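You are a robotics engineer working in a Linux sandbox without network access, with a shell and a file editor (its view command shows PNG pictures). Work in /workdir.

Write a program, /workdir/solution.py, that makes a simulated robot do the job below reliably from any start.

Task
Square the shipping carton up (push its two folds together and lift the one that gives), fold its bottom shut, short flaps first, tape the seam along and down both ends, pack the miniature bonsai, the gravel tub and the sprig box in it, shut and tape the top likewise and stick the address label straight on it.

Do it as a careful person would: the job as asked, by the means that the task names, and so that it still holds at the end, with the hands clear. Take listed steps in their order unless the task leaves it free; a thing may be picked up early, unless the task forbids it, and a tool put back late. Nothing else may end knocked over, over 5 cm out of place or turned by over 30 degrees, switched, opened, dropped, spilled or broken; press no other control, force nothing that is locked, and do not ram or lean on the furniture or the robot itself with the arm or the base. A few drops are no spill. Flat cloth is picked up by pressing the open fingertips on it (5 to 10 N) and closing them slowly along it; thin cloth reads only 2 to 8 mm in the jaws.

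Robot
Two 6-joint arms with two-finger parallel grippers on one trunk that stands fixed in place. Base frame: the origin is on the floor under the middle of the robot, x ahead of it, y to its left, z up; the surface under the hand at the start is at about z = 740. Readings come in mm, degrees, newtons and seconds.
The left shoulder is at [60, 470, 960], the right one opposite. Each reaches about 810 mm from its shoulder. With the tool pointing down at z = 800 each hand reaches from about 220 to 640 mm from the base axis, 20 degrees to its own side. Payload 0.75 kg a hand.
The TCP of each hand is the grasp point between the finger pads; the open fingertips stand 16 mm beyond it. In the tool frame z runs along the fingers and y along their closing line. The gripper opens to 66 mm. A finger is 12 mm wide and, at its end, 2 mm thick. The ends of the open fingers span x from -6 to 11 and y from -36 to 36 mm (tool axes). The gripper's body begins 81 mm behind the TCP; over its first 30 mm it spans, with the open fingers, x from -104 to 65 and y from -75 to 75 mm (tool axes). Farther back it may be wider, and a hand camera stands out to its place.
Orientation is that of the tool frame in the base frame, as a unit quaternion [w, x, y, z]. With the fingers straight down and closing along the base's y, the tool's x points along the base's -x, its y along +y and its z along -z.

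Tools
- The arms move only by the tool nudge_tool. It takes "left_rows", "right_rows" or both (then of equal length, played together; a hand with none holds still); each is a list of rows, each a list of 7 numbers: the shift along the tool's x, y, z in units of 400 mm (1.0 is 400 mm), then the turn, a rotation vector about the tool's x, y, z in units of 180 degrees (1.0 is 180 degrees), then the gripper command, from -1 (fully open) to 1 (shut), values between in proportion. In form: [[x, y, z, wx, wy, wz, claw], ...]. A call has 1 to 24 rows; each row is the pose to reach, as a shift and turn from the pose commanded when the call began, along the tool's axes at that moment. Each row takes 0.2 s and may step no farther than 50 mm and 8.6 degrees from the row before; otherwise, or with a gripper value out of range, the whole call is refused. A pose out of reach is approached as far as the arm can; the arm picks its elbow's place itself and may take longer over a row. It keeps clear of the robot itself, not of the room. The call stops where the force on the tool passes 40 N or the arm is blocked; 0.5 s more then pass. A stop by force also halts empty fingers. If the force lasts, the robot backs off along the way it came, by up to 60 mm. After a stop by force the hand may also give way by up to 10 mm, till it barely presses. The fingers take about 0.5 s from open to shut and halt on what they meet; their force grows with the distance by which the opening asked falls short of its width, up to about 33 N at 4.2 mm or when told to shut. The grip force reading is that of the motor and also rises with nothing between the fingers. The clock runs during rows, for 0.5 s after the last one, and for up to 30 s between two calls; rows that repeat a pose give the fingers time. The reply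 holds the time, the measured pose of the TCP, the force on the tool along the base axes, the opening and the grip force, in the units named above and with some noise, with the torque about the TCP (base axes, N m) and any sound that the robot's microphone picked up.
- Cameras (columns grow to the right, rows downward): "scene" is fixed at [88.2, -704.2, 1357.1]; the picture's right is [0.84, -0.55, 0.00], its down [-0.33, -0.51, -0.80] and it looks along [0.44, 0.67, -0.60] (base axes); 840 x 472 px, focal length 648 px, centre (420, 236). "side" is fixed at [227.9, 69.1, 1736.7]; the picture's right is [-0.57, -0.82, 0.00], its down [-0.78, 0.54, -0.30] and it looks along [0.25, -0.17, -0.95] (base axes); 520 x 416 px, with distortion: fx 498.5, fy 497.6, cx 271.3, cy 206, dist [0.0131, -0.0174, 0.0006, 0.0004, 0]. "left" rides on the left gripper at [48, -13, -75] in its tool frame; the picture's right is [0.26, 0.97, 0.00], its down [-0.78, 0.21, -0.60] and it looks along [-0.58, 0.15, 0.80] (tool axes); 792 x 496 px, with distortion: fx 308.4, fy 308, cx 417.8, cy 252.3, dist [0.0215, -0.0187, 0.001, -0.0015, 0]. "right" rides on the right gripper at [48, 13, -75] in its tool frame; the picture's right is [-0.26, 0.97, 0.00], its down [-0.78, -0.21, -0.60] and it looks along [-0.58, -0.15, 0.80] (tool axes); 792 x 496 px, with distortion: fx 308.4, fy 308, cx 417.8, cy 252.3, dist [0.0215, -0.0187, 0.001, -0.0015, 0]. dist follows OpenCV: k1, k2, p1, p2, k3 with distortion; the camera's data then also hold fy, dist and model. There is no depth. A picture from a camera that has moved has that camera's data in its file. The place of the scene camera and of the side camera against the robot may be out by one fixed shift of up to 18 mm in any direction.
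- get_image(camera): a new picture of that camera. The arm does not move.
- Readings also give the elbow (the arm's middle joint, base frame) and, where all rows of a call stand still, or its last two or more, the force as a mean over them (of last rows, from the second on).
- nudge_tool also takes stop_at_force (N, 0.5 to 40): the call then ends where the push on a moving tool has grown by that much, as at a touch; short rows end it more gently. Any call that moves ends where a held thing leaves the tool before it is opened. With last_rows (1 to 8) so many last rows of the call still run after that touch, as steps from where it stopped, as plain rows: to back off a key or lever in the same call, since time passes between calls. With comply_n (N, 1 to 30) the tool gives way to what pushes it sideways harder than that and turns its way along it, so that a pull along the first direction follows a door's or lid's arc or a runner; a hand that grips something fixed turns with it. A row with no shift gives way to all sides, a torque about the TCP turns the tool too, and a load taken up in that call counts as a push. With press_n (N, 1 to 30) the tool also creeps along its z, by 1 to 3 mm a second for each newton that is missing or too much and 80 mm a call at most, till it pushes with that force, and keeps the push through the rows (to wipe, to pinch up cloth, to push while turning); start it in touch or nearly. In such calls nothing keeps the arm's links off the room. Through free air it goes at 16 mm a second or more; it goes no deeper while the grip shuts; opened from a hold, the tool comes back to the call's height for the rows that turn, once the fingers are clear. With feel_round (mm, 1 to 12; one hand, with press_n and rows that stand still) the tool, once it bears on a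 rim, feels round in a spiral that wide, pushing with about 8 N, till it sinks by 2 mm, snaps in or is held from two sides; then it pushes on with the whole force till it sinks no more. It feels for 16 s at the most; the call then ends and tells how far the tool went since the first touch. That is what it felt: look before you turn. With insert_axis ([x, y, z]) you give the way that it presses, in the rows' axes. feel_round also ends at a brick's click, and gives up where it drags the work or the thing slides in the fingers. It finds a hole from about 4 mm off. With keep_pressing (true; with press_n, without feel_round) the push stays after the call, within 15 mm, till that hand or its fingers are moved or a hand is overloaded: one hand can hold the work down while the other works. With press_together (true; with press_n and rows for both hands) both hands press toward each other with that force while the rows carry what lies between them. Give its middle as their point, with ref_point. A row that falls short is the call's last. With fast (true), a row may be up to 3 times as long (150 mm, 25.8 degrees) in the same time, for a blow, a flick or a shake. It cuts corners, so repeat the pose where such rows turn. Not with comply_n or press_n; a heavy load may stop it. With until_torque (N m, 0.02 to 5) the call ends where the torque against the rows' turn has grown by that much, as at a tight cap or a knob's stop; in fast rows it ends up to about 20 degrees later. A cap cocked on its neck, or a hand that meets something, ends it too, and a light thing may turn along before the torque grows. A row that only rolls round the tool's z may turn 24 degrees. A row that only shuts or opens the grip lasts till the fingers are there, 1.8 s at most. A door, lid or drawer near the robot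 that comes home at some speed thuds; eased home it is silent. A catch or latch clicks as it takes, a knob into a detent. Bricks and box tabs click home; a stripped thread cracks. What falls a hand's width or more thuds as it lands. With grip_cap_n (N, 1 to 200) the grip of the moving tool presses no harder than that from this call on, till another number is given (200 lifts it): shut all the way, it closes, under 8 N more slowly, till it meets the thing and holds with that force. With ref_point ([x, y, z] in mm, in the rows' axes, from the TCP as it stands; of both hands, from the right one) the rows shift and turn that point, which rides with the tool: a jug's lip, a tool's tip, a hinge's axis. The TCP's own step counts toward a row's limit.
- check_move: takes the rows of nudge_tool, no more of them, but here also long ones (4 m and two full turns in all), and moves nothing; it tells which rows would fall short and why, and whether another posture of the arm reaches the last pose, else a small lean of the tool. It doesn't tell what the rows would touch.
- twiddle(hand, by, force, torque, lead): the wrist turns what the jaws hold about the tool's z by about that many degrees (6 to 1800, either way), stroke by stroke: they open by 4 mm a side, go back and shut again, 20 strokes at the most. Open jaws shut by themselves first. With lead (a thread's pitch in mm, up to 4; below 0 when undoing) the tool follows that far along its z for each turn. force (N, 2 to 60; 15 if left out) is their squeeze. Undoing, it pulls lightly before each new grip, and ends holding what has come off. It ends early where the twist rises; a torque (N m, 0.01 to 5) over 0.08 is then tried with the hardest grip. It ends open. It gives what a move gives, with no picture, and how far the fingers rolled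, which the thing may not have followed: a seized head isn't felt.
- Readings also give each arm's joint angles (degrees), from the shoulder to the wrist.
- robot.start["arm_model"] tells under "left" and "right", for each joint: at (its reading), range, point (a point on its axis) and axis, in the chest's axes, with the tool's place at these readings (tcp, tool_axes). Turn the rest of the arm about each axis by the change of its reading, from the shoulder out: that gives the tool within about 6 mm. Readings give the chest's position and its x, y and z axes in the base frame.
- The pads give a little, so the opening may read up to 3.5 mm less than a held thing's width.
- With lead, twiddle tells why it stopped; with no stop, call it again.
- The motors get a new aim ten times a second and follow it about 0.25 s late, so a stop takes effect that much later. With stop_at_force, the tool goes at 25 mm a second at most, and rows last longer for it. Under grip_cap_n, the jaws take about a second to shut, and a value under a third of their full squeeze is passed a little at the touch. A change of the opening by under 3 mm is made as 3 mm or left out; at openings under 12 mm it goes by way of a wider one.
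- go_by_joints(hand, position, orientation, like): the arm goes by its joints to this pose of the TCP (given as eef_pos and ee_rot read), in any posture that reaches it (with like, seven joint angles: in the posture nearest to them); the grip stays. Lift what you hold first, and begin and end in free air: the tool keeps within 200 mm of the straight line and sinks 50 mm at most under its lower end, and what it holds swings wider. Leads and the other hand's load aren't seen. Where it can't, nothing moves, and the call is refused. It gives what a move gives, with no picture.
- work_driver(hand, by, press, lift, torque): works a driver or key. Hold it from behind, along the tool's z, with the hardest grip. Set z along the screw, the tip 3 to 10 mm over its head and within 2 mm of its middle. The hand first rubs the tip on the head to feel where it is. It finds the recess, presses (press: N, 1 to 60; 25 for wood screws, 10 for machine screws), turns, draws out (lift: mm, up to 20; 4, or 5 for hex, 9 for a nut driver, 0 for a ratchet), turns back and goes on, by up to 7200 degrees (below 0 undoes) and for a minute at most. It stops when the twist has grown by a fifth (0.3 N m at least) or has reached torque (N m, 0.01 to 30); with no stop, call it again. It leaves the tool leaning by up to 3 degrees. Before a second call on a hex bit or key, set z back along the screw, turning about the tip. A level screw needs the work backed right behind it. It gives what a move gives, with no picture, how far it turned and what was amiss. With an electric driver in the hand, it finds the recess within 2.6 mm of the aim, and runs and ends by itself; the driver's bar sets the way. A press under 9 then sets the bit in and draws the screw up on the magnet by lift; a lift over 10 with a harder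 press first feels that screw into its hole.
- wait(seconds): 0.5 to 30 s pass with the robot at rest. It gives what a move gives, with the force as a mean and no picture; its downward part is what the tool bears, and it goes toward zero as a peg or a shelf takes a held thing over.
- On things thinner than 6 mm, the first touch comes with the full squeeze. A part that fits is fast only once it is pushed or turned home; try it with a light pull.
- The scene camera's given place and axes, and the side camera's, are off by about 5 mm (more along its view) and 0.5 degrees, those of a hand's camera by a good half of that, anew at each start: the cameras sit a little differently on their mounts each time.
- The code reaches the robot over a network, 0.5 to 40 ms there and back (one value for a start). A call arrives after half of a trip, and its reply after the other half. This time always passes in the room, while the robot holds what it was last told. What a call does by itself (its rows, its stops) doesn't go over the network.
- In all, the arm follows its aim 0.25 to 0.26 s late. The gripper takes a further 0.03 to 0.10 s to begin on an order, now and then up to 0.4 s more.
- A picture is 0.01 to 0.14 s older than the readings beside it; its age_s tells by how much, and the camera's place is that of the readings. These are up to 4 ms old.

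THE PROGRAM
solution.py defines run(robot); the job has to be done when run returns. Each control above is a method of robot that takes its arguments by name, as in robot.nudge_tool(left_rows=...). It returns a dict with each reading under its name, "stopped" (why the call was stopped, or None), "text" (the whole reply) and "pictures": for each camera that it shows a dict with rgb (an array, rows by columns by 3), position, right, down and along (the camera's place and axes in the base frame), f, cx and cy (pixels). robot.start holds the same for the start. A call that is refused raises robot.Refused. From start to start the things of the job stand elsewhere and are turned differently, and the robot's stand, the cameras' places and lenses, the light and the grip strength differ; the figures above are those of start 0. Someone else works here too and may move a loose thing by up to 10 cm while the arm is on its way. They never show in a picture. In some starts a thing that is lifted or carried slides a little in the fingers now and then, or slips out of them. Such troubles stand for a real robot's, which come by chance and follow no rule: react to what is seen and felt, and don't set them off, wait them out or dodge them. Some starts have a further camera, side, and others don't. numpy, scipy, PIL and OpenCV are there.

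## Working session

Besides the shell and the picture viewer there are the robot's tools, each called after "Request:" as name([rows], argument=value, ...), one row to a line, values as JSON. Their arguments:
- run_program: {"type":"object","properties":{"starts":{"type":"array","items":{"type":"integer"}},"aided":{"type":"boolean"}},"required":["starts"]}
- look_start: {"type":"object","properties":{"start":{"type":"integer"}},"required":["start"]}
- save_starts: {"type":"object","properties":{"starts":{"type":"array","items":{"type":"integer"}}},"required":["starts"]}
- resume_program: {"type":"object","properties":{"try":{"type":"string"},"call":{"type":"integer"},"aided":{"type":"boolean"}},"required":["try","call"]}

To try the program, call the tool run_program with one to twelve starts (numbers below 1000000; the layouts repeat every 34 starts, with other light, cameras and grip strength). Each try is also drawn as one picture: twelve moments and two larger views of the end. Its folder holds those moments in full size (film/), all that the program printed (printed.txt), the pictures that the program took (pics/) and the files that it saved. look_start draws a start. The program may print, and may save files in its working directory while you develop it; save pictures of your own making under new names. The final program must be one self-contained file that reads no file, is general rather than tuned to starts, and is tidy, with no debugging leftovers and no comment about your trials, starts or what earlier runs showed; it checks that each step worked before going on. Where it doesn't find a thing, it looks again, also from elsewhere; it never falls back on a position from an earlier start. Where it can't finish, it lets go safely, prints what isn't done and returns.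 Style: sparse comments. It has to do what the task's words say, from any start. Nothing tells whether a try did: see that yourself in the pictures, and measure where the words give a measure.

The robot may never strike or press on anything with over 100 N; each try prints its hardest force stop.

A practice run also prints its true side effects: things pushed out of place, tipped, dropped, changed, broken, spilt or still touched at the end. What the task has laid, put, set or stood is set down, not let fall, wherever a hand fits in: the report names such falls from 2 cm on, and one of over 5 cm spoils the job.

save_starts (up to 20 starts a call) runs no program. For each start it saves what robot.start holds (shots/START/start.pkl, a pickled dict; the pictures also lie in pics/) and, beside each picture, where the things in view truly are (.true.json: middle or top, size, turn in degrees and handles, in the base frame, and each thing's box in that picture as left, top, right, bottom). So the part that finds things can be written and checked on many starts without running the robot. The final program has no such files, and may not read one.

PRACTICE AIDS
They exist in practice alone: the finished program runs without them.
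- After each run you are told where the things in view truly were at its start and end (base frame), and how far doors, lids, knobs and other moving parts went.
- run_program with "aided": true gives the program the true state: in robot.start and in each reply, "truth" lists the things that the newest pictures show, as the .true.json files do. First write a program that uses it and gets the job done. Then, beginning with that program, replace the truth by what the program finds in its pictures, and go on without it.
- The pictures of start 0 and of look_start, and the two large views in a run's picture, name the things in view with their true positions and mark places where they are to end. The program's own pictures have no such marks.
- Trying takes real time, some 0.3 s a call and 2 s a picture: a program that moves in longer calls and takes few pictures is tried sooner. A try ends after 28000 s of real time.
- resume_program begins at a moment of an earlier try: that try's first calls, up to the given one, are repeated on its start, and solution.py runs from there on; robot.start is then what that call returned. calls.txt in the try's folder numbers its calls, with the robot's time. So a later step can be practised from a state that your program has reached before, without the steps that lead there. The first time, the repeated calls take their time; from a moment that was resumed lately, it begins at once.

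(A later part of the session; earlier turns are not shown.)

```bash
cd /workdir && cat src/i_tape.py src/j_turn.py src/k_pack.py src/l_label.py src/y_run.py
```

```text
#: Taping
ROLLER=np.array([144,-50,0.])
GUN_GRIP=np.array([-42,-17,2,46,0,0.])
GUN_BALLS=np.array([(-130,-17,0,20),(-90,-17,0,20),(41,10,0,62),(100,-20,0,35),(140,-40,0,32)],float)
GUN_FLEX=4.9
ON_TOP=Carton.TOP+12
ON_END=125.5
def tool_on_gun(grip):
    """The tool's pose in the gun's axes, from the grip's position, pitch, roll and yaw."""
    return grip[:3],rz(grip[5])@rx(grip[4])@orient(0,grip[3],180)
def gun_at(pose,grip): (p,R),(q,Q)=pose,tool_on_gun(grip); return p-R@Q.T@q,R@Q.T
def gun_pose(carton,grip,u,z,swing,v=0.):
    """The tool's pose with the roller at a point and the gun swung about the roller's axis."""
    ahead,side=carton.d*cos(swing)-UP*sin(swing),carton.d*sin(swing)+UP*cos(swing); G=np.stack([ahead,side,cross(ahead,side)],1); p,R=tool_on_gun(grip)
    return carton.at(u,v,z)+G@(p-ROLLER),G@R
def stroke_path(carton,grip): return [gun_pose(carton,grip,*key) for key in((150,92,118),(142,12,141),(103,ON_TOP,124),(-10,ON_TOP,90),(-104,ON_TOP,54),(-134,ON_TOP+5,33),(-126,10,32))]
def stroke_move(pitch): return Move('right',lambda carton,_:stroke_path(carton,np.r_[GUN_GRIP[:3],pitch,0,0]),skip=('tape gun',))
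STROKE_MOVES=[stroke_move(33),stroke_move(48)]
def gun_grasp(place,style,up=0.):
    p,R=tool_on_gun(np.array([-42,-17,2,*style,0]))
    return spot(place,29+up)+rz(place[2])@p,rz(place[2])@R
def gun_move(place):
    styles=sorted(product(range(45,86,5),(0,-6,6,-12,12,-18,18)),key=lambda style:2*abs(style[0]-51)+abs(style[1]))
    return Move('right',lambda _,style:[gun_grasp(place,style,up) for up in(80,0,150)],styles,50,GUNS,3)
def gun_style(rig,place): return gun_move(place).best(rig,rig.carton,2)[1]
def close_on_handle(rig,pose,force=200):
    rig.move('right',*above(pose,35)); rig.settle('right'); rig.move('right',*pose,step=12); rig.settle('right'); rig.grip(['right'],0,5+4*(force<30),force); DBG('opening',rig['right'].opening)
    if not 10<rig['right'].opening<30: rig.grip(['right'],50); raise Trouble('the tape gun was missed')
def hold_gun(rig,grip):
    p,R=tool_on_gun(grip); rig.gun=grip; rig['right'].hold('tape gun',np.c_[(GUN_BALLS[:,:3]-p)@R,GUN_BALLS[:,3]])
def see_grip(rig):
    """Sees how the gun sits in the fingers, which give under its weight and under a push."""
    pose=rig['right'].pose; parts=[(kind,prism-UP*29) for kind,prism in THINGS['tape gun'].parts]; view,=rig.look('right'); view.balls=view.balls[:0]
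    grip,share,_=fit([view],lambda grip:placed(parts,*gun_at(pose,grip)),rig.gun*[1,1,1,1,0,1],(3,2,2,8,.3,4),(60,40,20,10,5,4),4.)
    if share<.35: raise Trouble('the tape gun does not sit in the hand')
    hold_gun(rig,grip)
def take_gun(rig):
    place,style=close_in(rig,'right','tape gun',lambda place:gun_style(rig,place),lambda place,style:gun_move(place).path(None,style),50); DBG('gun',place,style,TRUE('tape gun'))
    close_on_handle(rig,gun_grasp(place,style)); hold_gun(rig,np.r_[GUN_GRIP[:3],style[0]-6,0,0]); del rig.things['tape gun']
    if rig.gun_home is None or 'tape gun' not in rig.astray and norm((place-rig.gun_home)[:2])>35: rig.gun_home=place
    rig.astray.add('tape gun'); rig['right'].exert(UP*3); rig.move('right',*gun_grasp(place,style,90),step=12); see_grip(rig); DBG('grip',rig.gun); rig.move('right',*gun_grasp(place,style,150),step=15)
def put_gun(rig):
    """Lays the tape gun down where it was taken from, unless it lies there."""
    right=rig['right']; place=rig.gun_home
    if 'tape gun' not in rig.astray: return
    if not right.held: take_gun(rig)
    style=gun_style(rig,place); rig.travel('right',gun_grasp(place,style,150),None,[gun_grasp(place,style)]); right.exert(UP*3); rig.move('right',*gun_grasp(place,style,30),step=15); rig.settle('right')
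    right.exert(); rig.move('right',*gun_grasp(place,style,-2),step=8); right.hold(None); rig.grip(['right'],46); note(rig,'tape gun',place); rig.move('right',*gun_grasp(place,style,80))
    if not locate(rig,rig.look('right','scene'),'tape gun',place): find(rig,'tape gun',('right',))
    off=rig.places['tape gun']-place; DBG('gun back',off,TRUE('tape gun'))
    if norm(off[:2])>28 or abs(off[2])>15: raise Trouble('the tape gun is not back in its place')
    rig.astray.remove('tape gun')
def handle_pose(name,place,x,style): return spot(place,28)+rz(place[2])@[x,17 if name=='overturned gun' else -17,0],orient(place[2],*style)
def skimming(poses): return [above(poses[0],80),*poses,above(poses[-1],80)]
def slide_move(name,place,way):
    shares=np.linspace(0,1,int(max(norm(way[:2])/15,abs(way[2])/6))+2)
    return Move('right',lambda _,style:skimming([handle_pose(name,place+way*t,-68,style) for t in shares]),list(product((90,75,105,62,118),(180,0))),50,GUNS,99)
def tow_move(name,place,way):
    """Fingertips pressed on the roll draw the gun along, or pull it over if it stands on edge."""
    start=spot(place,58)+rz(place[2])@[37,5,0]; gap=50
    if name in ON_EDGE: start=spot(place,54)+rz(place[2])@THINGS[name].parts[1][1].mean((0,1))+unit(way)*10; gap=14
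    head=bearing(start-shoulder('right')); shares=np.linspace(0,1,int(norm(way)/10)+2)
    return Move('right',lambda _,style:skimming([(*by_tip(start+way*t,orient(head,*style)),gap) for t in shares]),list(product((70,55,85,40),(0,180))),50,GUNS,99)
def press_on_roll(rig,pose):
    rig.move('right',*above(pose,12)); rig.settle('right'); rig['right'].exert(-UP*7); rig.move('right',*pose,step=5)
def roll_move(place):
    """Raises the handle's end until the gun hangs in line with the fingers, rolls it half round and lowers it."""
    def path(_,style):
        pitch,roll,way=style; p,R=handle_pose('overturned gun',place,-128,(pitch,roll))
        arc=[p+272*(level(place[2])*(1-cos(angle))+UP*sin(angle)) for angle in np.linspace(0,pitch,16)]
        return skimming([*((point,R) for point in arc),*((arc[-1]+UP*12,R@rz(way*turn)) for turn in range(0,181,12)),*((point,R@rz(180)) for point in arc[::-1])])
    return Move('right',path,list(product((62,70,55),(180,0),(1,-1))),50,GUNS,99)
def workable(rig,name,place):
    """Whether a gun lying there can be rolled over or, if it is the right way up, be taken for taping."""
    rating,style=(gun_move if name=='tape gun' else roll_move)(place).best(rig,rig.carton,2)
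    return rating>0 and(name!='tape gun' or style[0]<=55)
def righting(rig,name,place):
    """The next thing to do with a fallen gun: lay it flat, roll it over, or bring it nearer to a better place. Returns the path, the way to take hold and the goal."""
    if name=='overturned gun' and workable(rig,name,place): move=roll_move(place); return move.path(None,move.best(rig,rig.carton,2)[1]),partial(close_on_handle,force=14),place
    outline=corners(THINGS[name].parts)[::3]; x,y,head=rig.gun_home
    def room(way): return min(block_gap(thing,outline@rz((place+way)[2]).T+spot(place+way)).min() for other,thing in rig.things.items() if other not in GUNS)
    whole=[np.r_[goal[:2]-place[:2],wrap(goal[2]-place[2])] for goal in map(np.array,product((min(x,510),470),(y,-545),(head,30,-30))) if workable(rig,name,goal)]
    whole+=[way-[0,0,360*np.sign(way[2])] for way in whole]+[way*[1,1,.5] for way in whole]
    turning=[way*share for share in(1,.6,.3) for way in whole]; straight=[way*[1,1,0] for way in turning if norm(way[:2])>20]
    if name in ON_EDGE: turning,straight=[],sorted((level(place[2]+side)*80 for side in(-90,90)),key=lambda way:norm((place+way-rig.gun_home)[:2]))+straight
    for way,mover,take_hold in[*((way,slide_move,close_on_handle) for way in turning),*((way,tow_move,press_on_roll) for way in straight)]:
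        if min(room(way*t) for t in np.linspace(0,1,12))<min(5,room(0*way)-3): continue
        move=mover(name,place,way); rating,style=move.best(rig,rig.carton,2)
        if rating>-1: return move.path(None,style),take_hold,place+way
    raise Trouble('the fallen tape gun is out of reach')
def right_gun(rig):
    """Gets a gun that has fallen to where it can be taken, and the right way up."""
    for _ in range(9):
        name=known_as(rig,'tape gun')
        if name=='tape gun' and workable(rig,name,rig.places[name]): return
        place,_=close_in(rig,'right',name,lambda place:righting(rig,name,place),lambda place,planned:planned[0],50); path,take_hold,goal=righting(rig,name,place); DBG('right gun',name,place,goal)
        take_hold(rig,path[1]); del rig.things[name]; rig.places['tape gun']=goal
        rig.play({'right':path[2:-1]}); rig['right'].exert(); rig.grip(['right'],50); rig.move('right',*path[-1]); find(rig,'tape gun',('right',))
    raise Trouble('the tape gun does not lie where it can be taken')
class Stroke:
    """Leads the gun's roller through keys: u, z, the gun's swing, and the push along u and z."""
    def __init__(self,rig,key): self.rig,self.key=rig,key; self.trim=self.torque=self.seen_under=np.zeros(3); rig.heard=''
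    @property
    def rips(self): return self.rig.heard.count('rip')
    @property
    def flex(self): return spin((self.torque-self.seen_under)*GUN_FLEX)
    @property
    def roller(self):
        carton=self.rig.carton; p,R=self.rig['right'].pose; centre,axes=gun_at((p,self.flex.T@R),self.rig.gun)
        return (centre+axes@ROLLER-carton.mid)@rz(carton.head)
    def look(self):
        see_grip(self.rig); self.seen_under=self.torque; DBG(self.key,'rol',self.roller,'grip',self.rig.gun,'trim',self.trim,'rips',self.rips,'snap'*('snap' in self.rig.heard))
    def through(self,*keys,step=7.):
        rig=self.rig; carton,right=rig.carton,rig['right']; keys=np.array([self.key,*keys],float); self.key=keys[-1]; steps=np.abs(np.diff(keys,axis=0))
        rows=np.r_[0,np.cumsum(np.max([norm(steps[:,:2],axis=1)/step,steps[:,2]/4,norm(steps[:,3:],axis=1)/4.1],0)+1e-6)]; marks=np.linspace(0,rows[-1],int(rows[-1])+2)[1:]
        for u,z,swing,along,upward in zip(*(np.interp(marks,rows,column) for column in keys.T)):
            p,R=gun_pose(carton,rig.gun,u,z,swing); force=carton.d*along+UP*upward; self.torque=cross(carton.at(u,0,z)-p,force)/1000; free=[along==0,True,upward==0]
            right.exert(force+UP*3,self.torque); rig.play({'right':[(p+rz(carton.head)@(self.trim*free),self.flex@R)]})
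            self.trim=np.clip(self.trim+.4*([u,0,z]-self.roller),-8,8)*free
            if norm(right.miss)>26: raise Trouble('the tape gun is stuck')
    def land(self,way,target,outward,normal):
        """The strip must go on right behind an edge, so the roller is set down there with care. Tells whether it did."""
        before=self.rips; swing=way[-1][2]; outward,normal=np.array(outward),np.array(normal)
        for inward in(0,6):
            point=target-outward*inward; self.through(*way,(*(point+normal*9),swing,0,0)); self.look(); self.through((*(point+normal*3),swing,0,0))
            for out,push in((0,2),(0,4),(0,6),(0,8),(3,8),(6,8),(9,8)):
                self.through((*(point+outward*out),swing,*-normal*push)); self.look()
                if (self.roller[::2]-point)@normal<-13: break
                if self.rips>before: return True
        return False
def steady(rig,down,along):
    left=rig['left']; left.exert(rig.carton.d*along-UP*down); rig.play({'left':[left.aim]})
def tape_first_end(rig,stroke):
    """The roller also feels whether the carton has given way."""
    steady(rig,12,3); stroke.look(); stroke.through((ON_END,12,141,0,0),(ON_END,12,141,-8,0)); stroke.look(); stroke.through((ON_END,44,131,-8,0),step=5); stroke.look()
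    slid=ON_END-stroke.roller[0]; stroke.through((128,54,129,0,0)); steady(rig,9,0)
    if slid>7: x,y,_=rig.carton.at(3-slid,0,0); expect(rig,rig.carton.but(x=x,y=y))
    return stroke.rips>=2
def tape_seam(rig,stroke):
    """Half way along, the left hand makes room and only steadies the carton."""
    before=stroke.rips; carton,left=rig.carton,rig['left']
    if not stroke.land([(133,ON_TOP+10,124,0,0)],(99,ON_TOP),(1,0),(0,1)): return False
    stroke.through((88,ON_TOP,121,0,-8),step=4); stroke.look(); stroke.through((-10,ON_TOP,91,0,-8),step=5)
    if stroke.rips<before+5: return False
    left.exert(); rig.shift('left',UP*14,step=8); rig.move('left',*press_pose(carton,*ASIDE,15),40,20); rig.move('left',*press_pose(carton,*ASIDE,2)); rig.settle('left')
    left.exert(-UP*10); rig.move('left',*press_pose(carton,*ASIDE))
    for u,swing in((-70,67),(-91,58),(-100,55)): stroke.look(); stroke.through((u,ON_TOP,swing,0,-8),step=5)
    stroke.through((-103,ON_TOP+3,38,0,0)); return stroke.rips>=before+11
def tape_last_end(rig,stroke):
    """Tipping the gun at the bottom brings its blade to the tape."""
    before=stroke.rips; steady(rig,14 if rig.carton.closed_below else 18,-3)
    if not stroke.land([(-134,ON_TOP+5,33,0,0)],(-ON_END,44),(0,1),(-1,0)): return False
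    stroke.through((-ON_END,32,32,8,0),step=4); stroke.look(); stroke.through((-ON_END,12,32,8,0),step=5); stroke.look(); laid=stroke.rips>=before+2 and 'snap' not in rig.heard
    stroke.through((-ON_END,12,56,7,0)); stroke.look(); stroke.through((-142,20,55,0,0),step=30); return laid
def lay_tape(rig):
    """One strip: up the right end, along the seam and down the left end."""
    carton,left,right=rig.carton,rig['left'],rig['right']; stroke=Stroke(rig,(142,12,141,0,0))
    rig.travel('right',gun_pose(carton,rig.gun,150,92,118),None,stroke_path(carton,rig.gun)); right.exert(UP*3); stroke.look()
    rig.move('right',*gun_pose(carton,rig.gun,142,12,141),step=20); rig.settle('right',most=3)
    try:
        if not(tape_first_end(rig,stroke) and tape_seam(rig,stroke) and tape_last_end(rig,stroke)): raise Trouble('the tape did not take')
    finally:
        u,_,swing=stroke.key[:3]
        if right.held:
            right.exert(UP*3)
            for key in((u+8*np.sign(u),ON_TOP+50,max(swing,60)),(150,ON_TOP+110,110)): rig.play({'right':right.toward(*gun_pose(carton,rig.gun,*key))})
        rig.withdraw(left=UP*70-left.aim[1][:,2]*30); left.hold(None)
    if track(rig,('left',),('front','back')).front<80: raise Trouble('the tape does not hold the flaps')

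#: Turning the carton over
DIAGONAL=34.7
def cage_pose(hand,centre,head,angle,roll):
    """An open hand round one upright edge of the carton, which is turned by an angle about its level diagonal."""
    toward=-level(head)*SIDE[hand]; M=spin(-level(head)*angle); R=M@orient(bearing(toward),22*cos(angle),roll)
    return by_tip(centre-toward*111.8-M@cross(UP,toward)*9.9-R[:,0]*6*np.clip(R[:,0]@toward*5,-1,1),R)
def caged_path(carton,goal,hand,roll):
    """The hand's way while it helps to turn the carton over at the goal, or else to slide it there."""
    first,start=carton.head-DIAGONAL,carton.at(0,0,-11)
    if goal.closed_below==carton.closed_below: return [cage_pose(hand,state.at(0,0,-11),state.head-DIAGONAL,0,roll) for state in(carton.toward(goal,t) for t in np.linspace(0,1,13))]
    last,end=goal.head+DIAGONAL,goal.at(0,0,11); path=[cage_pose(hand,start+UP*z,first,0,roll) for z in(0,15,30,50)]
    for t in np.linspace(0,1,31)[1:]: path.append(cage_pose(hand,spot(start+(end-start)*t,171+30*sin(180*t)-25*t*t),first+(last-first)*t,180*t,roll))
    return path+[cage_pose(hand,end+UP*z,last,180,roll) for z in(55,35,20,10,4,0)]
< truncated lines 184-193 >
...l in zip(HANDS,rolls)}
    rig.move_both({h:drawn_back(paths[h][0],5) for h in HANDS},15); rig.settle(*HANDS)
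    for part in([0,0,0],[1,2,3],*np.array_split(range(4,len(paths['left'])),4)):
        if part[0]>len(paths['left'])/2: expect(rig,goal)
        across=unit(paths['right'][part[-1]][0]-paths['left'][part[-1]][0])
        for hand in HANDS: rig[hand].exert(UP*.6-across*SIDE[hand]*6); rig[hand].held='carton'
        rig.play({h:[paths[h][k] for k in part] for h in HANDS}); DBG_LOOK(part[-1])
    for hand in HANDS: rig[hand].exert(); rig[hand].held=None
    rig.grip(HANDS,66,2); rig.move_both({h:drawn_back(paths[h][-1],55,25) for h in HANDS},12); track(rig)
UPRIGHT=Carton(385,5,-95,closed_below=True)
def turn_over(rig):
    """Turns the carton onto its taped bottom."""
    if rig.carton.closed_below: return
    within_reach(rig,[cage_move(hand,goal=UPRIGHT) for hand in HANDS],taping_place); later=packing_place(rig); rig.turning=True
    carry_caged(rig,station(rig,[*(cage_move(hand,start=rig.carton) for hand in HANDS),*(splay_move(hand,later) for hand in HANDS)],UPRIGHT,range(340,446,15),range(-100,51,15),range(-110,-79,5)))

#: Packing
SLOTS={'sprig box':(-62,0,7.5),'gravel tub':(79,180,7.5),'bonsai':(17,180,4.5)}
SPLAYED={'left':'back','right':'front'}
def splay_pose(carton,hand,style,angle,back=0.):
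    """A hand pinching the top edge of a long flap."""
    lean,roll=style; upward=UP*cos(angle)-carton.wall(SPLAYED[hand])[1]*sin(angle); along=-SIDE[hand]*carton.d
    return carton.flap(SPLAYED[hand],angle,66+back,0,np.interp(lean,[35,55],[20,45])*SIDE[hand]),frame(along*sin(lean)-upward*cos(lean),cross(upward,along))@rz(roll)
def splay_move(hand,goal=None):
    def path(carton,style):
        first=getattr(carton,SPLAYED[hand]); last=carton.toward(goal or carton,1)
        return [splay_pose(carton,hand,style,first,35),splay_pose(carton,hand,style,first),*(splay_pose(last,hand,style,angle) for angle in(first,-22,-45))]
    return Move(hand,path,list(product((55,45,35),(0,180))),44)
def in_carton(carton,name,place,style,u):
    """An item's place in the carton, with the heading that spares the wrist a long turn."""
    head=place[2]+bearing(carton.mid-shoulder('left'))-bearing(spot(place)-shoulder('left'))
    return np.array([*carton.at(u,0,0)[:2],head+wrap(carton.head+SLOTS[KIND[name]][1]-style[0]-head)])
def lowering(carton,name,place,style):
    """From over the rim to the carton's floor, passing clear of the end walls."""
    u,_,floor=SLOTS[KIND[name]]; clear=np.clip(u,-52,68)
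    return [above(grasp_pose(in_carton(carton,name,place,style,u),style),z) for u,z in((min(clear,20),200),(clear,130),(clear,floor+14),(u,floor+4),(u,floor))]
def packing(carton,name,place,style):
    over=in_carton(carton,name,place,style,np.clip(SLOTS[KIND[name]][0],-52,20))
    return [*(above(grasp_pose(place,style),z) for z in(0,100)),*carrying(place,over,style,200)]
def pack_move(name,place):
    def path(carton,style): return [grasp_pose(place,style,95),*packing(carton,name,place,style)[::2],*lowering(carton,name,place,style)[:3]]
    return Move('left',path,grasp_styles('left',name,place,True),66,(name,),2)
def packing_place(rig):
    splayed=Carton(375,25,-80,closed_below=True).but(front=-20,back=-20)
    return station(rig,[*(pack_move(name,rig.places[name]) for name in items_out(rig)),*map(splay_move,HANDS),*FLAP_MOVES],splayed,range(345,466,15),range(-20,101,15),range(-100,-64,5))
def splay(rig):
    """Carries the carton to where it is packed and bends its long flaps outward, to let the gripper in."""
    goal=packing_place(rig); within_reach(rig,[splay_move(hand,goal) for hand in HANDS],packing_place); carton,*styles=approach(rig,*(splay_move(hand,goal) for hand in HANDS)); goal=carton.toward(goal.but(shear=carton.shear),1)
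    def poses(state,t=0.,back=0.): return {h:splay_pose(state,h,style,getattr(carton,SPLAYED[h])*(1-t)-45*t,back) for h,style in zip(HANDS,styles)}
    def follow(steps): rig.play({h:[step[h] for step in steps] for h in HANDS})
    rig.move_both(poses(carton,0,30)); rig.settle(*HANDS); rig.move_both(poses(carton),15); rig.settle(*HANDS); pinch(rig,HANDS)
    follow([poses(carton.toward(goal,t)) for t in np.linspace(0,1,int(apart(carton,goal)/12)+2)[1:]])
    for hand in HANDS: out=goal.wall(SPLAYED[hand])[1]; rig[hand].exert(out*3-UP*2,cross(UP,out)*.35)
    follow([poses(goal,t) for t in np.linspace(0,1,10)[1:]]); rig.wait(5); DBG_LOOK('splayed')
    for hand in HANDS: rig[hand].exert(); rig[hand].held=None
    follow([poses(goal,t) for t in np.linspace(1,.45,6)[1:]]); rig.grip(HANDS,24,3); rig.move_both(poses(goal,.45,50),15); expect(rig,goal.but(front=-20,back=-20))
    rest(rig,'right'); carton=track(rig,loose=('front','back'))
    if max(carton.front,carton.back)>-10: raise Trouble('the long flaps do not stay out')
def is_packed(rig,name):
    """Whether the item's colour is seen inside the carton."""
    carton=rig.carton; points=np.array([[carton.at(u,v,-20) for u in range(-100,101,5)] for v in range(-65,66,5)])
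    def seen(views): return any((view.past(carton).votes(THINGS[name].marks[0][0],points)[0]>0).sum()>25 for view in views)
    return seen(rig.look('left')) or seen(look_at(rig,'left',carton.mid,distances=(330,400),downs=(88,78)))
def pack(rig,item):
    if not can_make(rig,[pack_move(known_as(rig,item),rig.places[item])]): make_room(rig)
    name=known_as(rig,item); within_reach(rig,[pack_move(name,rig.places[name])],packing_place); style,=take(rig,'left',name,lambda place:pack_move(name,place).best(rig,rig.carton)[1:]); place=rig.places[name]
    path=packing(rig.carton,name,place,style); rig.move('left',*path[2],step=20); rig.play({'left':path[3:]}); rig.settle('left',tolerance=2,tries=2)
    carton=rig.carton
    if apart(carton,track(rig,('right',)))>20 or not rig.packed: carton=rig.carton
    expect(rig,carton); path=lowering(carton,name,place,style); rig.move('left',*path[0]); rig.move('left',*path[1],step=20); rig.settle('left'); DBG_LOOK('in',of=item,cam='left')
    rig.move('left',*path[2],step=10); rig.settle('left'); DBG_LOOK('low',of=item,cam='left'); set_down(rig,'left',path[4]); DBG(MISS('left'))
    rig.move('left',*path[2]); rig.move('left',*path[1],step=25); rig.move('left',*path[0],step=25); DBG_LOOK('out',inside=item,cam='left')
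    if not is_packed(rig,item): raise Trouble(f'the {item} is not in the carton')
    rig.packed.append(item)
def pack_all(rig):
    for item in ITEMS:
        if item not in rig.packed: pack(rig,item)

#: Labelling
LABEL_V=-22.
def label_grip(head,turn,pitch=20): return orient(head,pitch,-90)@ry(turn)
def peel_pose(place,style,back=0.,up=0.):
    """The left hand at the label's free end, one finger under it."""
    return by_tip(spot(place,75+up)-level(place[2]+90)*(44+back),label_grip(place[2]+90,*style))
def peeling(place,style): return [peel_pose(place,style,*at) for at in((60,0),(0,0),(10,8),(25,25),(45,45),(70,70),(100,110))]
def lay_pose(carton,turn,height,back=0.):
    """The left hand on the arc that lays the hanging label down, far end first."""
    return by_tip(carton.at(55-np.sqrt(101**2-min(height,54)**2)-back,LABEL_V,carton.TOP+height),label_grip(carton.head,turn))
def dab_pose(carton,roll,u,up=0.): return by_tip(carton.at(u,LABEL_V,carton.TOP+2+up),orient(carton.head+180,72,roll))
def lay_move(turn): return Move('left',lambda carton,turn:[lay_pose(carton,turn,*at) for at in((110,0),(6,0),(9,60))],(turn,))
DAB_MOVE=Move('right',lambda carton,roll:[dab_pose(carton,roll,*at) for at in((100,75),(48,0),(-48,0))],(0,180),30)
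LABEL_MOVES=[lay_move(0),DAB_MOVE]
def peel_style(rig,place):
    """The turn and pitch of a grip that suits both the feeder and the carton."""
    move=Move('left',lambda _,style:peeling(place,style),gap=36,skip=('label',))
    return max(product((0,30,-15,15,-30),(20,28)),key=lambda style:min(2.5,move.rate(rig,rig.carton,style),lay_move(style[0]).best(rig,rig.carton)[0]))
def peel_label(rig):
    place,style=close_in(rig,'left','label',partial(peel_style,rig),peeling,36); DBG(place,style,TRUE('label')); rig.move('left',*peel_pose(place,style,28),step=12); rig.settle('left'); rig.move('left',*peel_pose(place,style),step=8); rig.settle('left'); rig.grip(['left'],0)
    rig.label_turn=style[0]; rig['left'].hold('label',*np.c_[np.array([(0,0,50),(0,20,90)])@ry(style[0]),(45,45)]); DBG_LOOK('grip',of='label',cam='left')
    for pose in peeling(place,style)[2:]: rig.move('left',*pose,step=5)
    DBG_LOOK('peeled',of='label',cam='left')
def holds_label(rig):
    """Whether the label is seen to hang from the left hand's fingers."""
    p,R=rig['left'].pose; side,_,along=(R@ry(-rig.label_turn)).T; way=orient(bearing(along),35)[:,2]
    points=np.array([[p+R[:,2]*TIP+way*ahead+side*across for ahead in range(15,76,5)] for across in range(-28,29,4)])
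    votes,known=np.sum([view.votes('white',points) for view in rig.look('right','scene')],(0,2,3)); DBG('hanging',votes,known)
    return votes>-.4*known
def dab(rig,roll,u):
    carton,right=rig.carton,rig['right']; right.exert(); rig.move('right',*dab_pose(carton,roll,u,14)); rig.settle('right',tolerance=2,tries=1)
    right.exert(-UP*5); rig.move('right',*dab_pose(carton,roll,u),step=5)
def stick_label(rig):
    """Lays the label on the carton with the left hand and presses it on with the right."""
    left=rig['left']
    if rig.label_laid: _,roll=approach(rig,DAB_MOVE)
    else:
        if not left.held: within_reach(rig,LABEL_MOVES,taping_place); peel_label(rig)
        carton,turn,roll=approach(rig,lay_move(rig.label_turn),DAB_MOVE); DBG_LOOK('over',inside='label',cam='right')
        if not holds_label(rig): left.hold(None); raise Trouble('the label is not in the hand')
        rig.move('left',*lay_pose(carton,turn,68)); rig.settle('left')
        for height in(50,35,20,6): rig.move('left',*lay_pose(carton,turn,height),step=4); rig.settle('left',tries=1)
        dab(rig,roll,46); rig.label_laid=True; left.hold(None); rig.withdraw(right=UP*14); dab(rig,roll,5)
        rig.move('left',*lay_pose(carton,turn,9),12); rig.grip(['left'],12); rig.move('left',*lay_pose(carton,turn,9,60),step=5); rig.move('left',*lay_pose(carton,turn,80,110))
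    for u in(-25,-48): rig.withdraw(right=UP*14); dab(rig,roll,u)
    rig.withdraw(right=UP*90); check_label(rig)
def check_label(rig):
    carton=rig.carton; views=look_at(rig,'right',carton.at(0,LABEL_V,carton.TOP),distances=(240,300)); carton=track(rig)
    def label(x): return placed([('white',brick((-58,-38.3,0),(58,38.3,.5)))],carton.at(x[0],x[1],carton.TOP),rz(carton.head+x[2]))
    (u,v,askew),share,_=fit(views+rig.look('scene'),label,(0,LABEL_V,0),(20,20,10),(40,20,10,5,4)); DBG('label',u,v,askew,share*100,INSIDE('label'))
    if share<.5 or abs(askew)>8 or abs(u)>52 or abs(v)>40: raise Trouble('the label is not seen to lie straight on the carton')

#: The job
def taping_place(rig):
    carrying=[cage_move(hand,start=rig.carton) for hand in HANDS] if rig.carton.front>70 else[carry_move(rig.carton)]
    later=LABEL_MOVES if rig.carton.closed_below else[cage_move(hand,goal=UPRIGHT) for hand in HANDS]
    return station(rig,[*carrying,HOLD_MOVE,*STROKE_MOVES,*later],rig.carton.but(x=380,y=-175,head=-50,shear=90),range(345,466,15),range(-210,-104,15),range(-65,-34,5))
def fold_flaps(rig):
    """Folds the short flaps in, then the long ones, and brings the carton to where it is taped."""
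    if rig.carton.back<BENT:
        if not rig.carton.closed_below and abs(rig.carton.shear-90)>8: square(rig)
        within_reach(rig,FLAP_MOVES,packing_place if rig.carton.closed_below else shear_bench); fold_short_flaps(rig); crease(rig,'back')
        rig['right'].hold(None); rig.withdraw(right=UP*60+rig.carton.d*25); rest(rig,'right'); expect(rig,rig.carton.but(right=85)); track(rig)
    if rig.carton.front<BENT: crease(rig,'front',taping_place(rig))
def tape(rig):
    fold_flaps(rig); within_reach(rig,(HOLD_MOVE,*STROKE_MOVES),taping_place); hold_shut(rig)
    if not can_make(rig,STROKE_MOVES,least=-7): raise Trouble('the carton has slid out of reach')
    take_gun(rig); lay_tape(rig)
def finish(rig):
    for hand in HANDS: rest(rig,hand)
def let_go(rig):
    """Frees the hands from the carton, draws them clear and puts back what they hold."""
    top=max(origin[2]+(centres+halves)[:,2].max() for name,(origin,_,centres,halves) in rig.things.items() if name!='leaflet')
    for hand,arm in rig.arms.items():
        arm.exert(); arm.goal=None
        if arm.held=='carton': arm.hold(None)
    for hand in HANDS:
        with suppress(Trouble): rig[hand].held or rig.grip([hand],max(rig[hand].gap,46))
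    for shift in(lambda arm:UP*12-arm.pose[1][:,2]*45*(not arm.held),lambda arm:UP*np.clip(top+70-arm.pose[0][2],0,250)):
        for hand,arm in rig.arms.items():
            with suppress(Trouble): rig.withdraw(**{hand:shift(arm)})
    for hand,arm in rig.arms.items():
        with suppress(Trouble):
            if KIND.get(arm.held) in ITEMS: put_back(rig,hand)
            if arm.held=='tape gun': put_gun(rig)
            rest(rig,hand)
def recover(rig):
    """After a failed step: clears the hands, then looks at the carton and for whatever has slipped out."""
    let_go(rig)
    if rig.carton is None: return
    review(rig)
    rig.things={name:thing for name,thing in rig.things.items() if KIND.get(name) not in rig.astray}
    for name in FIRST_SEEN:
        if known_as(rig,name) or name in rig.packed or name in(KIND.get(arm.held) for arm in rig.arms.values()): continue
        if name in ITEMS and rig.carton.closed_below and is_packed(rig,name): rig.packed.append(name)
        else: find(rig,name)
    if 'tape gun' in rig.astray and not rig['right'].held: right_gun(rig); rest(rig,'right')
    for name in set(items_out(rig))&set(ROLLED): stand_item(rig,name)
STEPS=(('find the things',survey),('make room for the carton',make_room),('open the carton',open_tube),('stand it up',stand_up),('square it',square),
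 ('fold the bottom flaps',fold_flaps),('tape the bottom',tape),('put the tape gun back',put_gun),('turn the carton over',turn_over),('spread the top flaps',splay),('pack the items',pack_all),
 ('fold the top flaps',fold_flaps),('tape the top',tape),('put the tape gun back again',put_gun),('stick the label on',stick_label),('move the hands clear',finish))
ATTEMPTS=5
def run(robot):
    rig=Rig(robot)
    for number,(name,step) in enumerate(STEPS):
        if DBG_SKIP(rig,number): continue
        for arm in rig.arms.values(): arm.margin=0.
        for attempt in range(ATTEMPTS):
            try:
                if attempt: recover(rig)
                step(rig); break
            except Exception as trouble: print(f'Trouble in the step "{name}": {trouble}'); DBG_TRACE()
        else:
            with suppress(Exception): let_go(rig)
            print('Not done:',', '.join(name for name,_ in STEPS[number:-1])); return
    print('The carton is packed, taped and labelled.')
```

```bash
cd /workdir && sed -n 12,26p src/j_turn.py; ./out 119_start90 '.' 170 | head -70
```

```text
    last,end=goal.head+DIAGONAL,goal.at(0,0,11); path=[cage_pose(hand,start+UP*z,first,0,roll) for z in(0,15,30,50)]
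    for t in np.linspace(0,1,31)[1:]: path.append(cage_pose(hand,spot(start+(end-start)*t,171+30*sin(180*t)-25*t*t),first+(last-first)*t,180*t,roll))
    return path+[cage_pose(hand,end+UP*z,last,180,roll) for z in(55,35,20,10,4,0)]
def drawn_back(pose,back,up=0.): return pose[0]-level(bearing(pose[1][:,2]))*back+UP*up,pose[1]
def cage_move(hand,start=None,goal=None):
    """A hand's part in moving the shut carton, for that carton as its start or else as its goal."""
    def path(carton,roll):
        poses=caged_path(start or carton,goal or carton,hand,roll)
        return [drawn_back(poses[0],45),*poses[::3],drawn_back(poses[-1],55,25)]
    return Move(hand,path,(180,0),56)
def carry_caged(rig,goal):
    """Moves the shut carton, holding it by two opposite upright edges."""
    carton,*rolls=approach(rig,*(cage_move(hand,goal=goal) for hand in HANDS)); paths={hand:caged_path(carton,goal,hand,roll) for hand,roll in zip(HANDS,rolls)}
    rig.move_both({h:drawn_back(paths[h][0],5) for h in HANDS},15); rig.settle(*HANDS)
    for part in([0,0,0],[1,2,3],*np.array_split(range(4,len(paths['left'])),4)):
# runs/119_start90
== 0 find the things #0
50 share 98 <360,-120,-101.5 s2.0L 0,0,0,0> |T 357,-119 y-101 t0 lw2
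58 leaflet=726,-241,-95 tape gun=398,-584,17.9 label=562,111,-106 sprig box=416,189,-7.8 gravel tub=322,86,0 bonsai=314,229,0 1,204
== 1 make room for the carton #58
61 take sprig box 417,187,-7.9 |T 412,191,757 y-7 t0 0,0,24,0
64 opening 49
70 parked sprig box 420,310,6.5 20
73 take bonsai 315,228,0 |T 310,230,783 y-176 t0 320,0,28,0
76 opening 51
82 parked bonsai 290,310,8.7 20
86 take gravel tub 322,86,0 |T 318,88,771 y-7 t0 300,0,45,0
89 opening 50
95 parked gravel tub 550,310,38 20
== 2 open the carton #95
95 station <385,15,-85.0 s48.0 0,0,0,0> 47 34,10,10,10,10,10,10,10,10
95 station <480,-170,-95.0 s2.0L 0,0,0,0> 11.1 4.9,7.1,6.4,5.4,10
100 track 3 <359,-121,-101.5 s1.7L 0,0,0,0> 99 0.5 |T 357,-119 y-101 t0 lw2
100 shove right 0,39,6.5 False,95,0 <345,-159,-95.0 s1.7L 0,0,0,0>
108 track 3 <344,-160,-97.2 s2.1L 0,0,0,0> 99 0.7 |T 341,-156 y-97 t0 lw2
108 station <480,-170,-95.0 s2.1L 0,0,0,0> 11.1 4.9,7.1,6.4,5.4,10
114 track 3 <344,-158,-97.2 s2.4L 0,0,0,0> 99 1.1 |T 341,-156 y-97 t0 lw2
114 shove right 90,139,2.2 False,110,180 <480,-173,-95.0 s2.4L 0,0,0,0>
Trouble in the step "open the carton": a pose was out of reach
open_tube:1114 bring_flat:1071 shove:912 move:221 play:204 check:214
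138 review <344,-159,-97.2 s1.8L 0,0,0,0> 100 |T lw2
138 station <385,15,-85.0 s48.0 0,0,0,0> 47 34,10,10,10,10,10,10,10,10
Trouble in the step "open the carton": there is no room for the carton
open_tube:1114 bring_flat:1068 station:750
159 review <344,-159,-97.2 s1.8L 0,0,0,0> 100 |T lw2
159 station <385,15,-85.0 s48.0 0,0,0,0> 47 34,10,10,10,10,10,10,10,10
Trouble in the step "open the carton": there is no room for the carton
open_tube:1114 bring_flat:1068 station:750
180 review <344,-159,-97.2 s1.8L 0,0,0,0> 99 |T lw2
180 station <385,15,-85.0 s48.0 0,0,0,0> 47 34,10,10,10,10,10,10,10,10
Trouble in the step "open the carton": there is no room for the carton
open_tube:1114 bring_flat:1068 station:750
201 review <344,-159,-97.2 s1.8L 0,0,0,0> 100 |T lw2
201 station <385,15,-85.0 s48.0 0,0,0,0> 47 34,10,10,10,10,10,10,10,10
Trouble in the step "open the carton": there is no room for the carton
open_tube:1114 bring_flat:1068 station:750
Not done: open the carton, stand it up, square it, fold the bottom flaps, tape the bottom, put the tape gun back, turn the carton over, spread the top flaps, pack the ite
end 209 439.1
```

```bash
cd /workdir && ./out 119_start69 '.' 170 | head -70; ls runs/119_start69 runs/119_start69/film
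```

```text
# runs/119_start69
== 0 find the things #0
49 share 90 <425,-91,-94.9 s2.0L 0,0,0,0> |T 423,-92 y-95 t0 
57 leaflet=765,-200,-90 tape gun=416,-508,10 label=508,171,-90 sprig box=256,224,-92 gravel tub=376,204,0 bonsai=361,125,0 0,202
== 1 make room for the carton #57
60 take sprig box 258,223,-91 |T 256,223,757 y-92 t0 0,0,24,0
64 opening 49
70 parked sprig box 260,310,-49 20
74 take gravel tub 376,204,0 |T 374,203,771 y100 t0 280,0,45,0
78 opening 50
84 parked gravel tub 390,310,14.2 20
87 take bonsai 361,124,0 |T 360,124,783 y-84 t0 320,0,28,0
90 opening 51
Trouble in the step "make room for the carton": the bonsai does not go down
make_room:874 set_down:813
116 review <425,-90,-95.0 s2.0L 0,0,0,0> 88 |T 
== 2 open the carton #116
116 station <360,15,-85.0 s48.0 0,0,0,0> 52 11.9,10,10,10,10,10,10,10,10
116 station <480,-140,-95.0 s2.0L 0,0,0,0> 34 6.3,5.6,8,6.1,5.9
121 track 3 <424,-91,-94.9 s1.8L 0,0,0,0> 99 0.9 |T 423,-92 y-95 t0 lw2
121 shove right 0,45,0 False,110,0 <420,-136,-94.9 s1.8L 0,0,0,0>
128 track 3 <420,-136,-94.9 s1.7L 0,0,0,0> 98 1.1 |T 419,-138 y-95 t0 lw2
128 station <480,-140,-95.0 s1.7L 0,0,0,0> 34 6.3,5.6,5.9,6.1,8
132 track 3 <423,-137,-94.8 s2.4L 0,0,0,0> 96 0.6 |T 419,-138 y-95 t0 lw2
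132 shove right 90,60,-0.1 False,80,0 <483,-142,-95.0 s2.4L 0,0,0,0>
138 track 3 <469,-130,-88.5 s2.0L 0,0,0,0> 99 0.7 |T 465,-131 y-89 t0 lw2
138 station <480,-140,-95.0 s2.0L 0,0,0,0> 34 6.3,5.6,8,6.1,5.9
143 track 3 <469,-130,-88.5 s2.2L 0,0,0,0> 98 0.7 |T 465,-131 y-89 t0 lw2
143 shove right 90,8.5,-6.5 False,80,0 <486,-131,-95.0 s2.2L 0,0,0,0>
152 track 3 <482,-129,-93.8 s2.1L 0,0,0,0> 96 0.5 |T 479,-131 y-94 t0 lw2
152 station <480,-140,-95.0 s2.1L 0,0,0,0> 34 5.6,6.1,8,5.9,6.3
157 track 3 <480,-130,-93.7 s1.8L 0,0,0,0> 97 1 |T 479,-131 y-94 t0 lw2
157 shove right 0,11,-0.6 False,110,0 <480,-141,-94.3 s1.8L 0,0,0,0>
164 track 3 <480,-138,-93.7 s1.8L 0,0,0,0> 98 0.9 |T 479,-139 y-94 t0 lw2
164 station <480,-138,-93.7 s1.8L 0,0,0,0> 35 3.9,5.8,1.1,5.5,6.3
170 track 3 <479,-140,-93.4 s1.2L 0,0,0,0> 85 0.6 |T lw2
176 floor left=11.7 right=-3.2 l:1.9,-5.4,18.8 r:-0.5,-0.7,3.9
182 in l:-1.1,-0.9,3.4
183 pin 6.7
184 pin 2.5
186 slide -2 2,1.7,0.3
188 slide 0 2.1,2.2,-0.2
190 slide 1.5 -0.9,8,-0.5
191 under r:0.5,-2.7,-0.7
193 lifted l:8,-3.3,23 r:8.8,-21,-4.1 |T lw2
202 track 3 <491,-136,-93.5 s0.9L 0,0,0,0> 84 0.6 |T lw2
202 station <360,15,-85.0 s48.0 0,0,0,0> 52 11.9,10,10,10,10,10,10,10,10
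202 station <480,-140,-95.0 s0.9L 0,0,0,0> 33 5.6,6.1,8,5.9,6.3
208 track 3 <491,-135,-93.6 s1.7L 0,0,0,0> 80 0.7 |T 490,-137 y-94 t0 
208 shove right 270,12.9,-1.5 False,110,0 <480,-134,-95.1 s1.7L 0,0,0,0>
216 track 3 <476,-134,-94.8 s1.3L 0,0,0,0> 77 0.8 |T 474,-135 y-95 t0 lw2
216 station <476,-134,-94.8 s1.3L 0,0,0,0> 37 6.9,-0.2,7.7,5.9,4.3
224 track 3 <475,-136,-94.6 s1.7L 0,0,0,0> 88 0.6 |T lw2
230 floor left=11.8 right=-3.5 l:1.4,-6.1,19 r:0.3,0.5,3.6
236 in l:-1.3,-1.8,4
237 pin 6.5
238 pin 2.4
240 slide -2 4.2,3,0.5
241 under r:6.6,-11.6,2.9
243 lifted l:6.8,-6,23 r:5.6,-11.2,-4.8 |T kb3 fb2 lb-1 lw2 rb-2
252 track 3 <485,-124,-96.9 s1.1L 0,0,0,0> 87 0.6 |T fb1 lb-1 lw2
252 station <360,15,-85.0 s48.0 0,0,0,0> 52 11.9,10,10,10,10,10,10,10,10
252 station <480,-140,-95.0 s1.1L 0,0,0,0> 34 6.1,5.6,8,5.9,6.3
257 track 3 <486,-124,-97.1 s1.3L 0,0,0,0> 80 0.5 |T 484,-124 y-97 t0 fb1 lb-1 lw2
257 shove right 0,15.9,1.9 False,110,0 <482,-139,-95.2 s1.3L 0,0,0,0>
267 track 3 <482,-141,-96.2 s1.2L 0,0,0,0> 82 0.5 |T 479,-141 y-96 t0 fb1 lb-1 lw2
267 station <482,-141,-96.2 s1.2L 0,0,0,0> 32 6.2,4.9,7.2,1.8,6.3
267 station <360,15,-85.0 s48.0 0,0,0,0> 52 11.9,10,10,10,10,10,10,10,10
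267 station <482,-141,-96.2 s1.2L 0,0,0,0> 32 6.2,4.9,7.2,1.8,6.3
275 track 3 <480,-142,-95.9 s1.1L 0,0,0,0> 87 0.5 |T fb1 lb-1 lw2
runs/119_start69:
calls.txt
film
film.png
log.pkl
out.txt
pics
printed.txt
solution.py
state.pkl

runs/119_start69/film:
00_0s.png
01_40s.png
02_113s.png
03_142s.png
04_209s.png
05_270s.png
06_355s.png
07_405s.png
08_454s.png
09_512s.png
10_641s.png
11_772s.png
```

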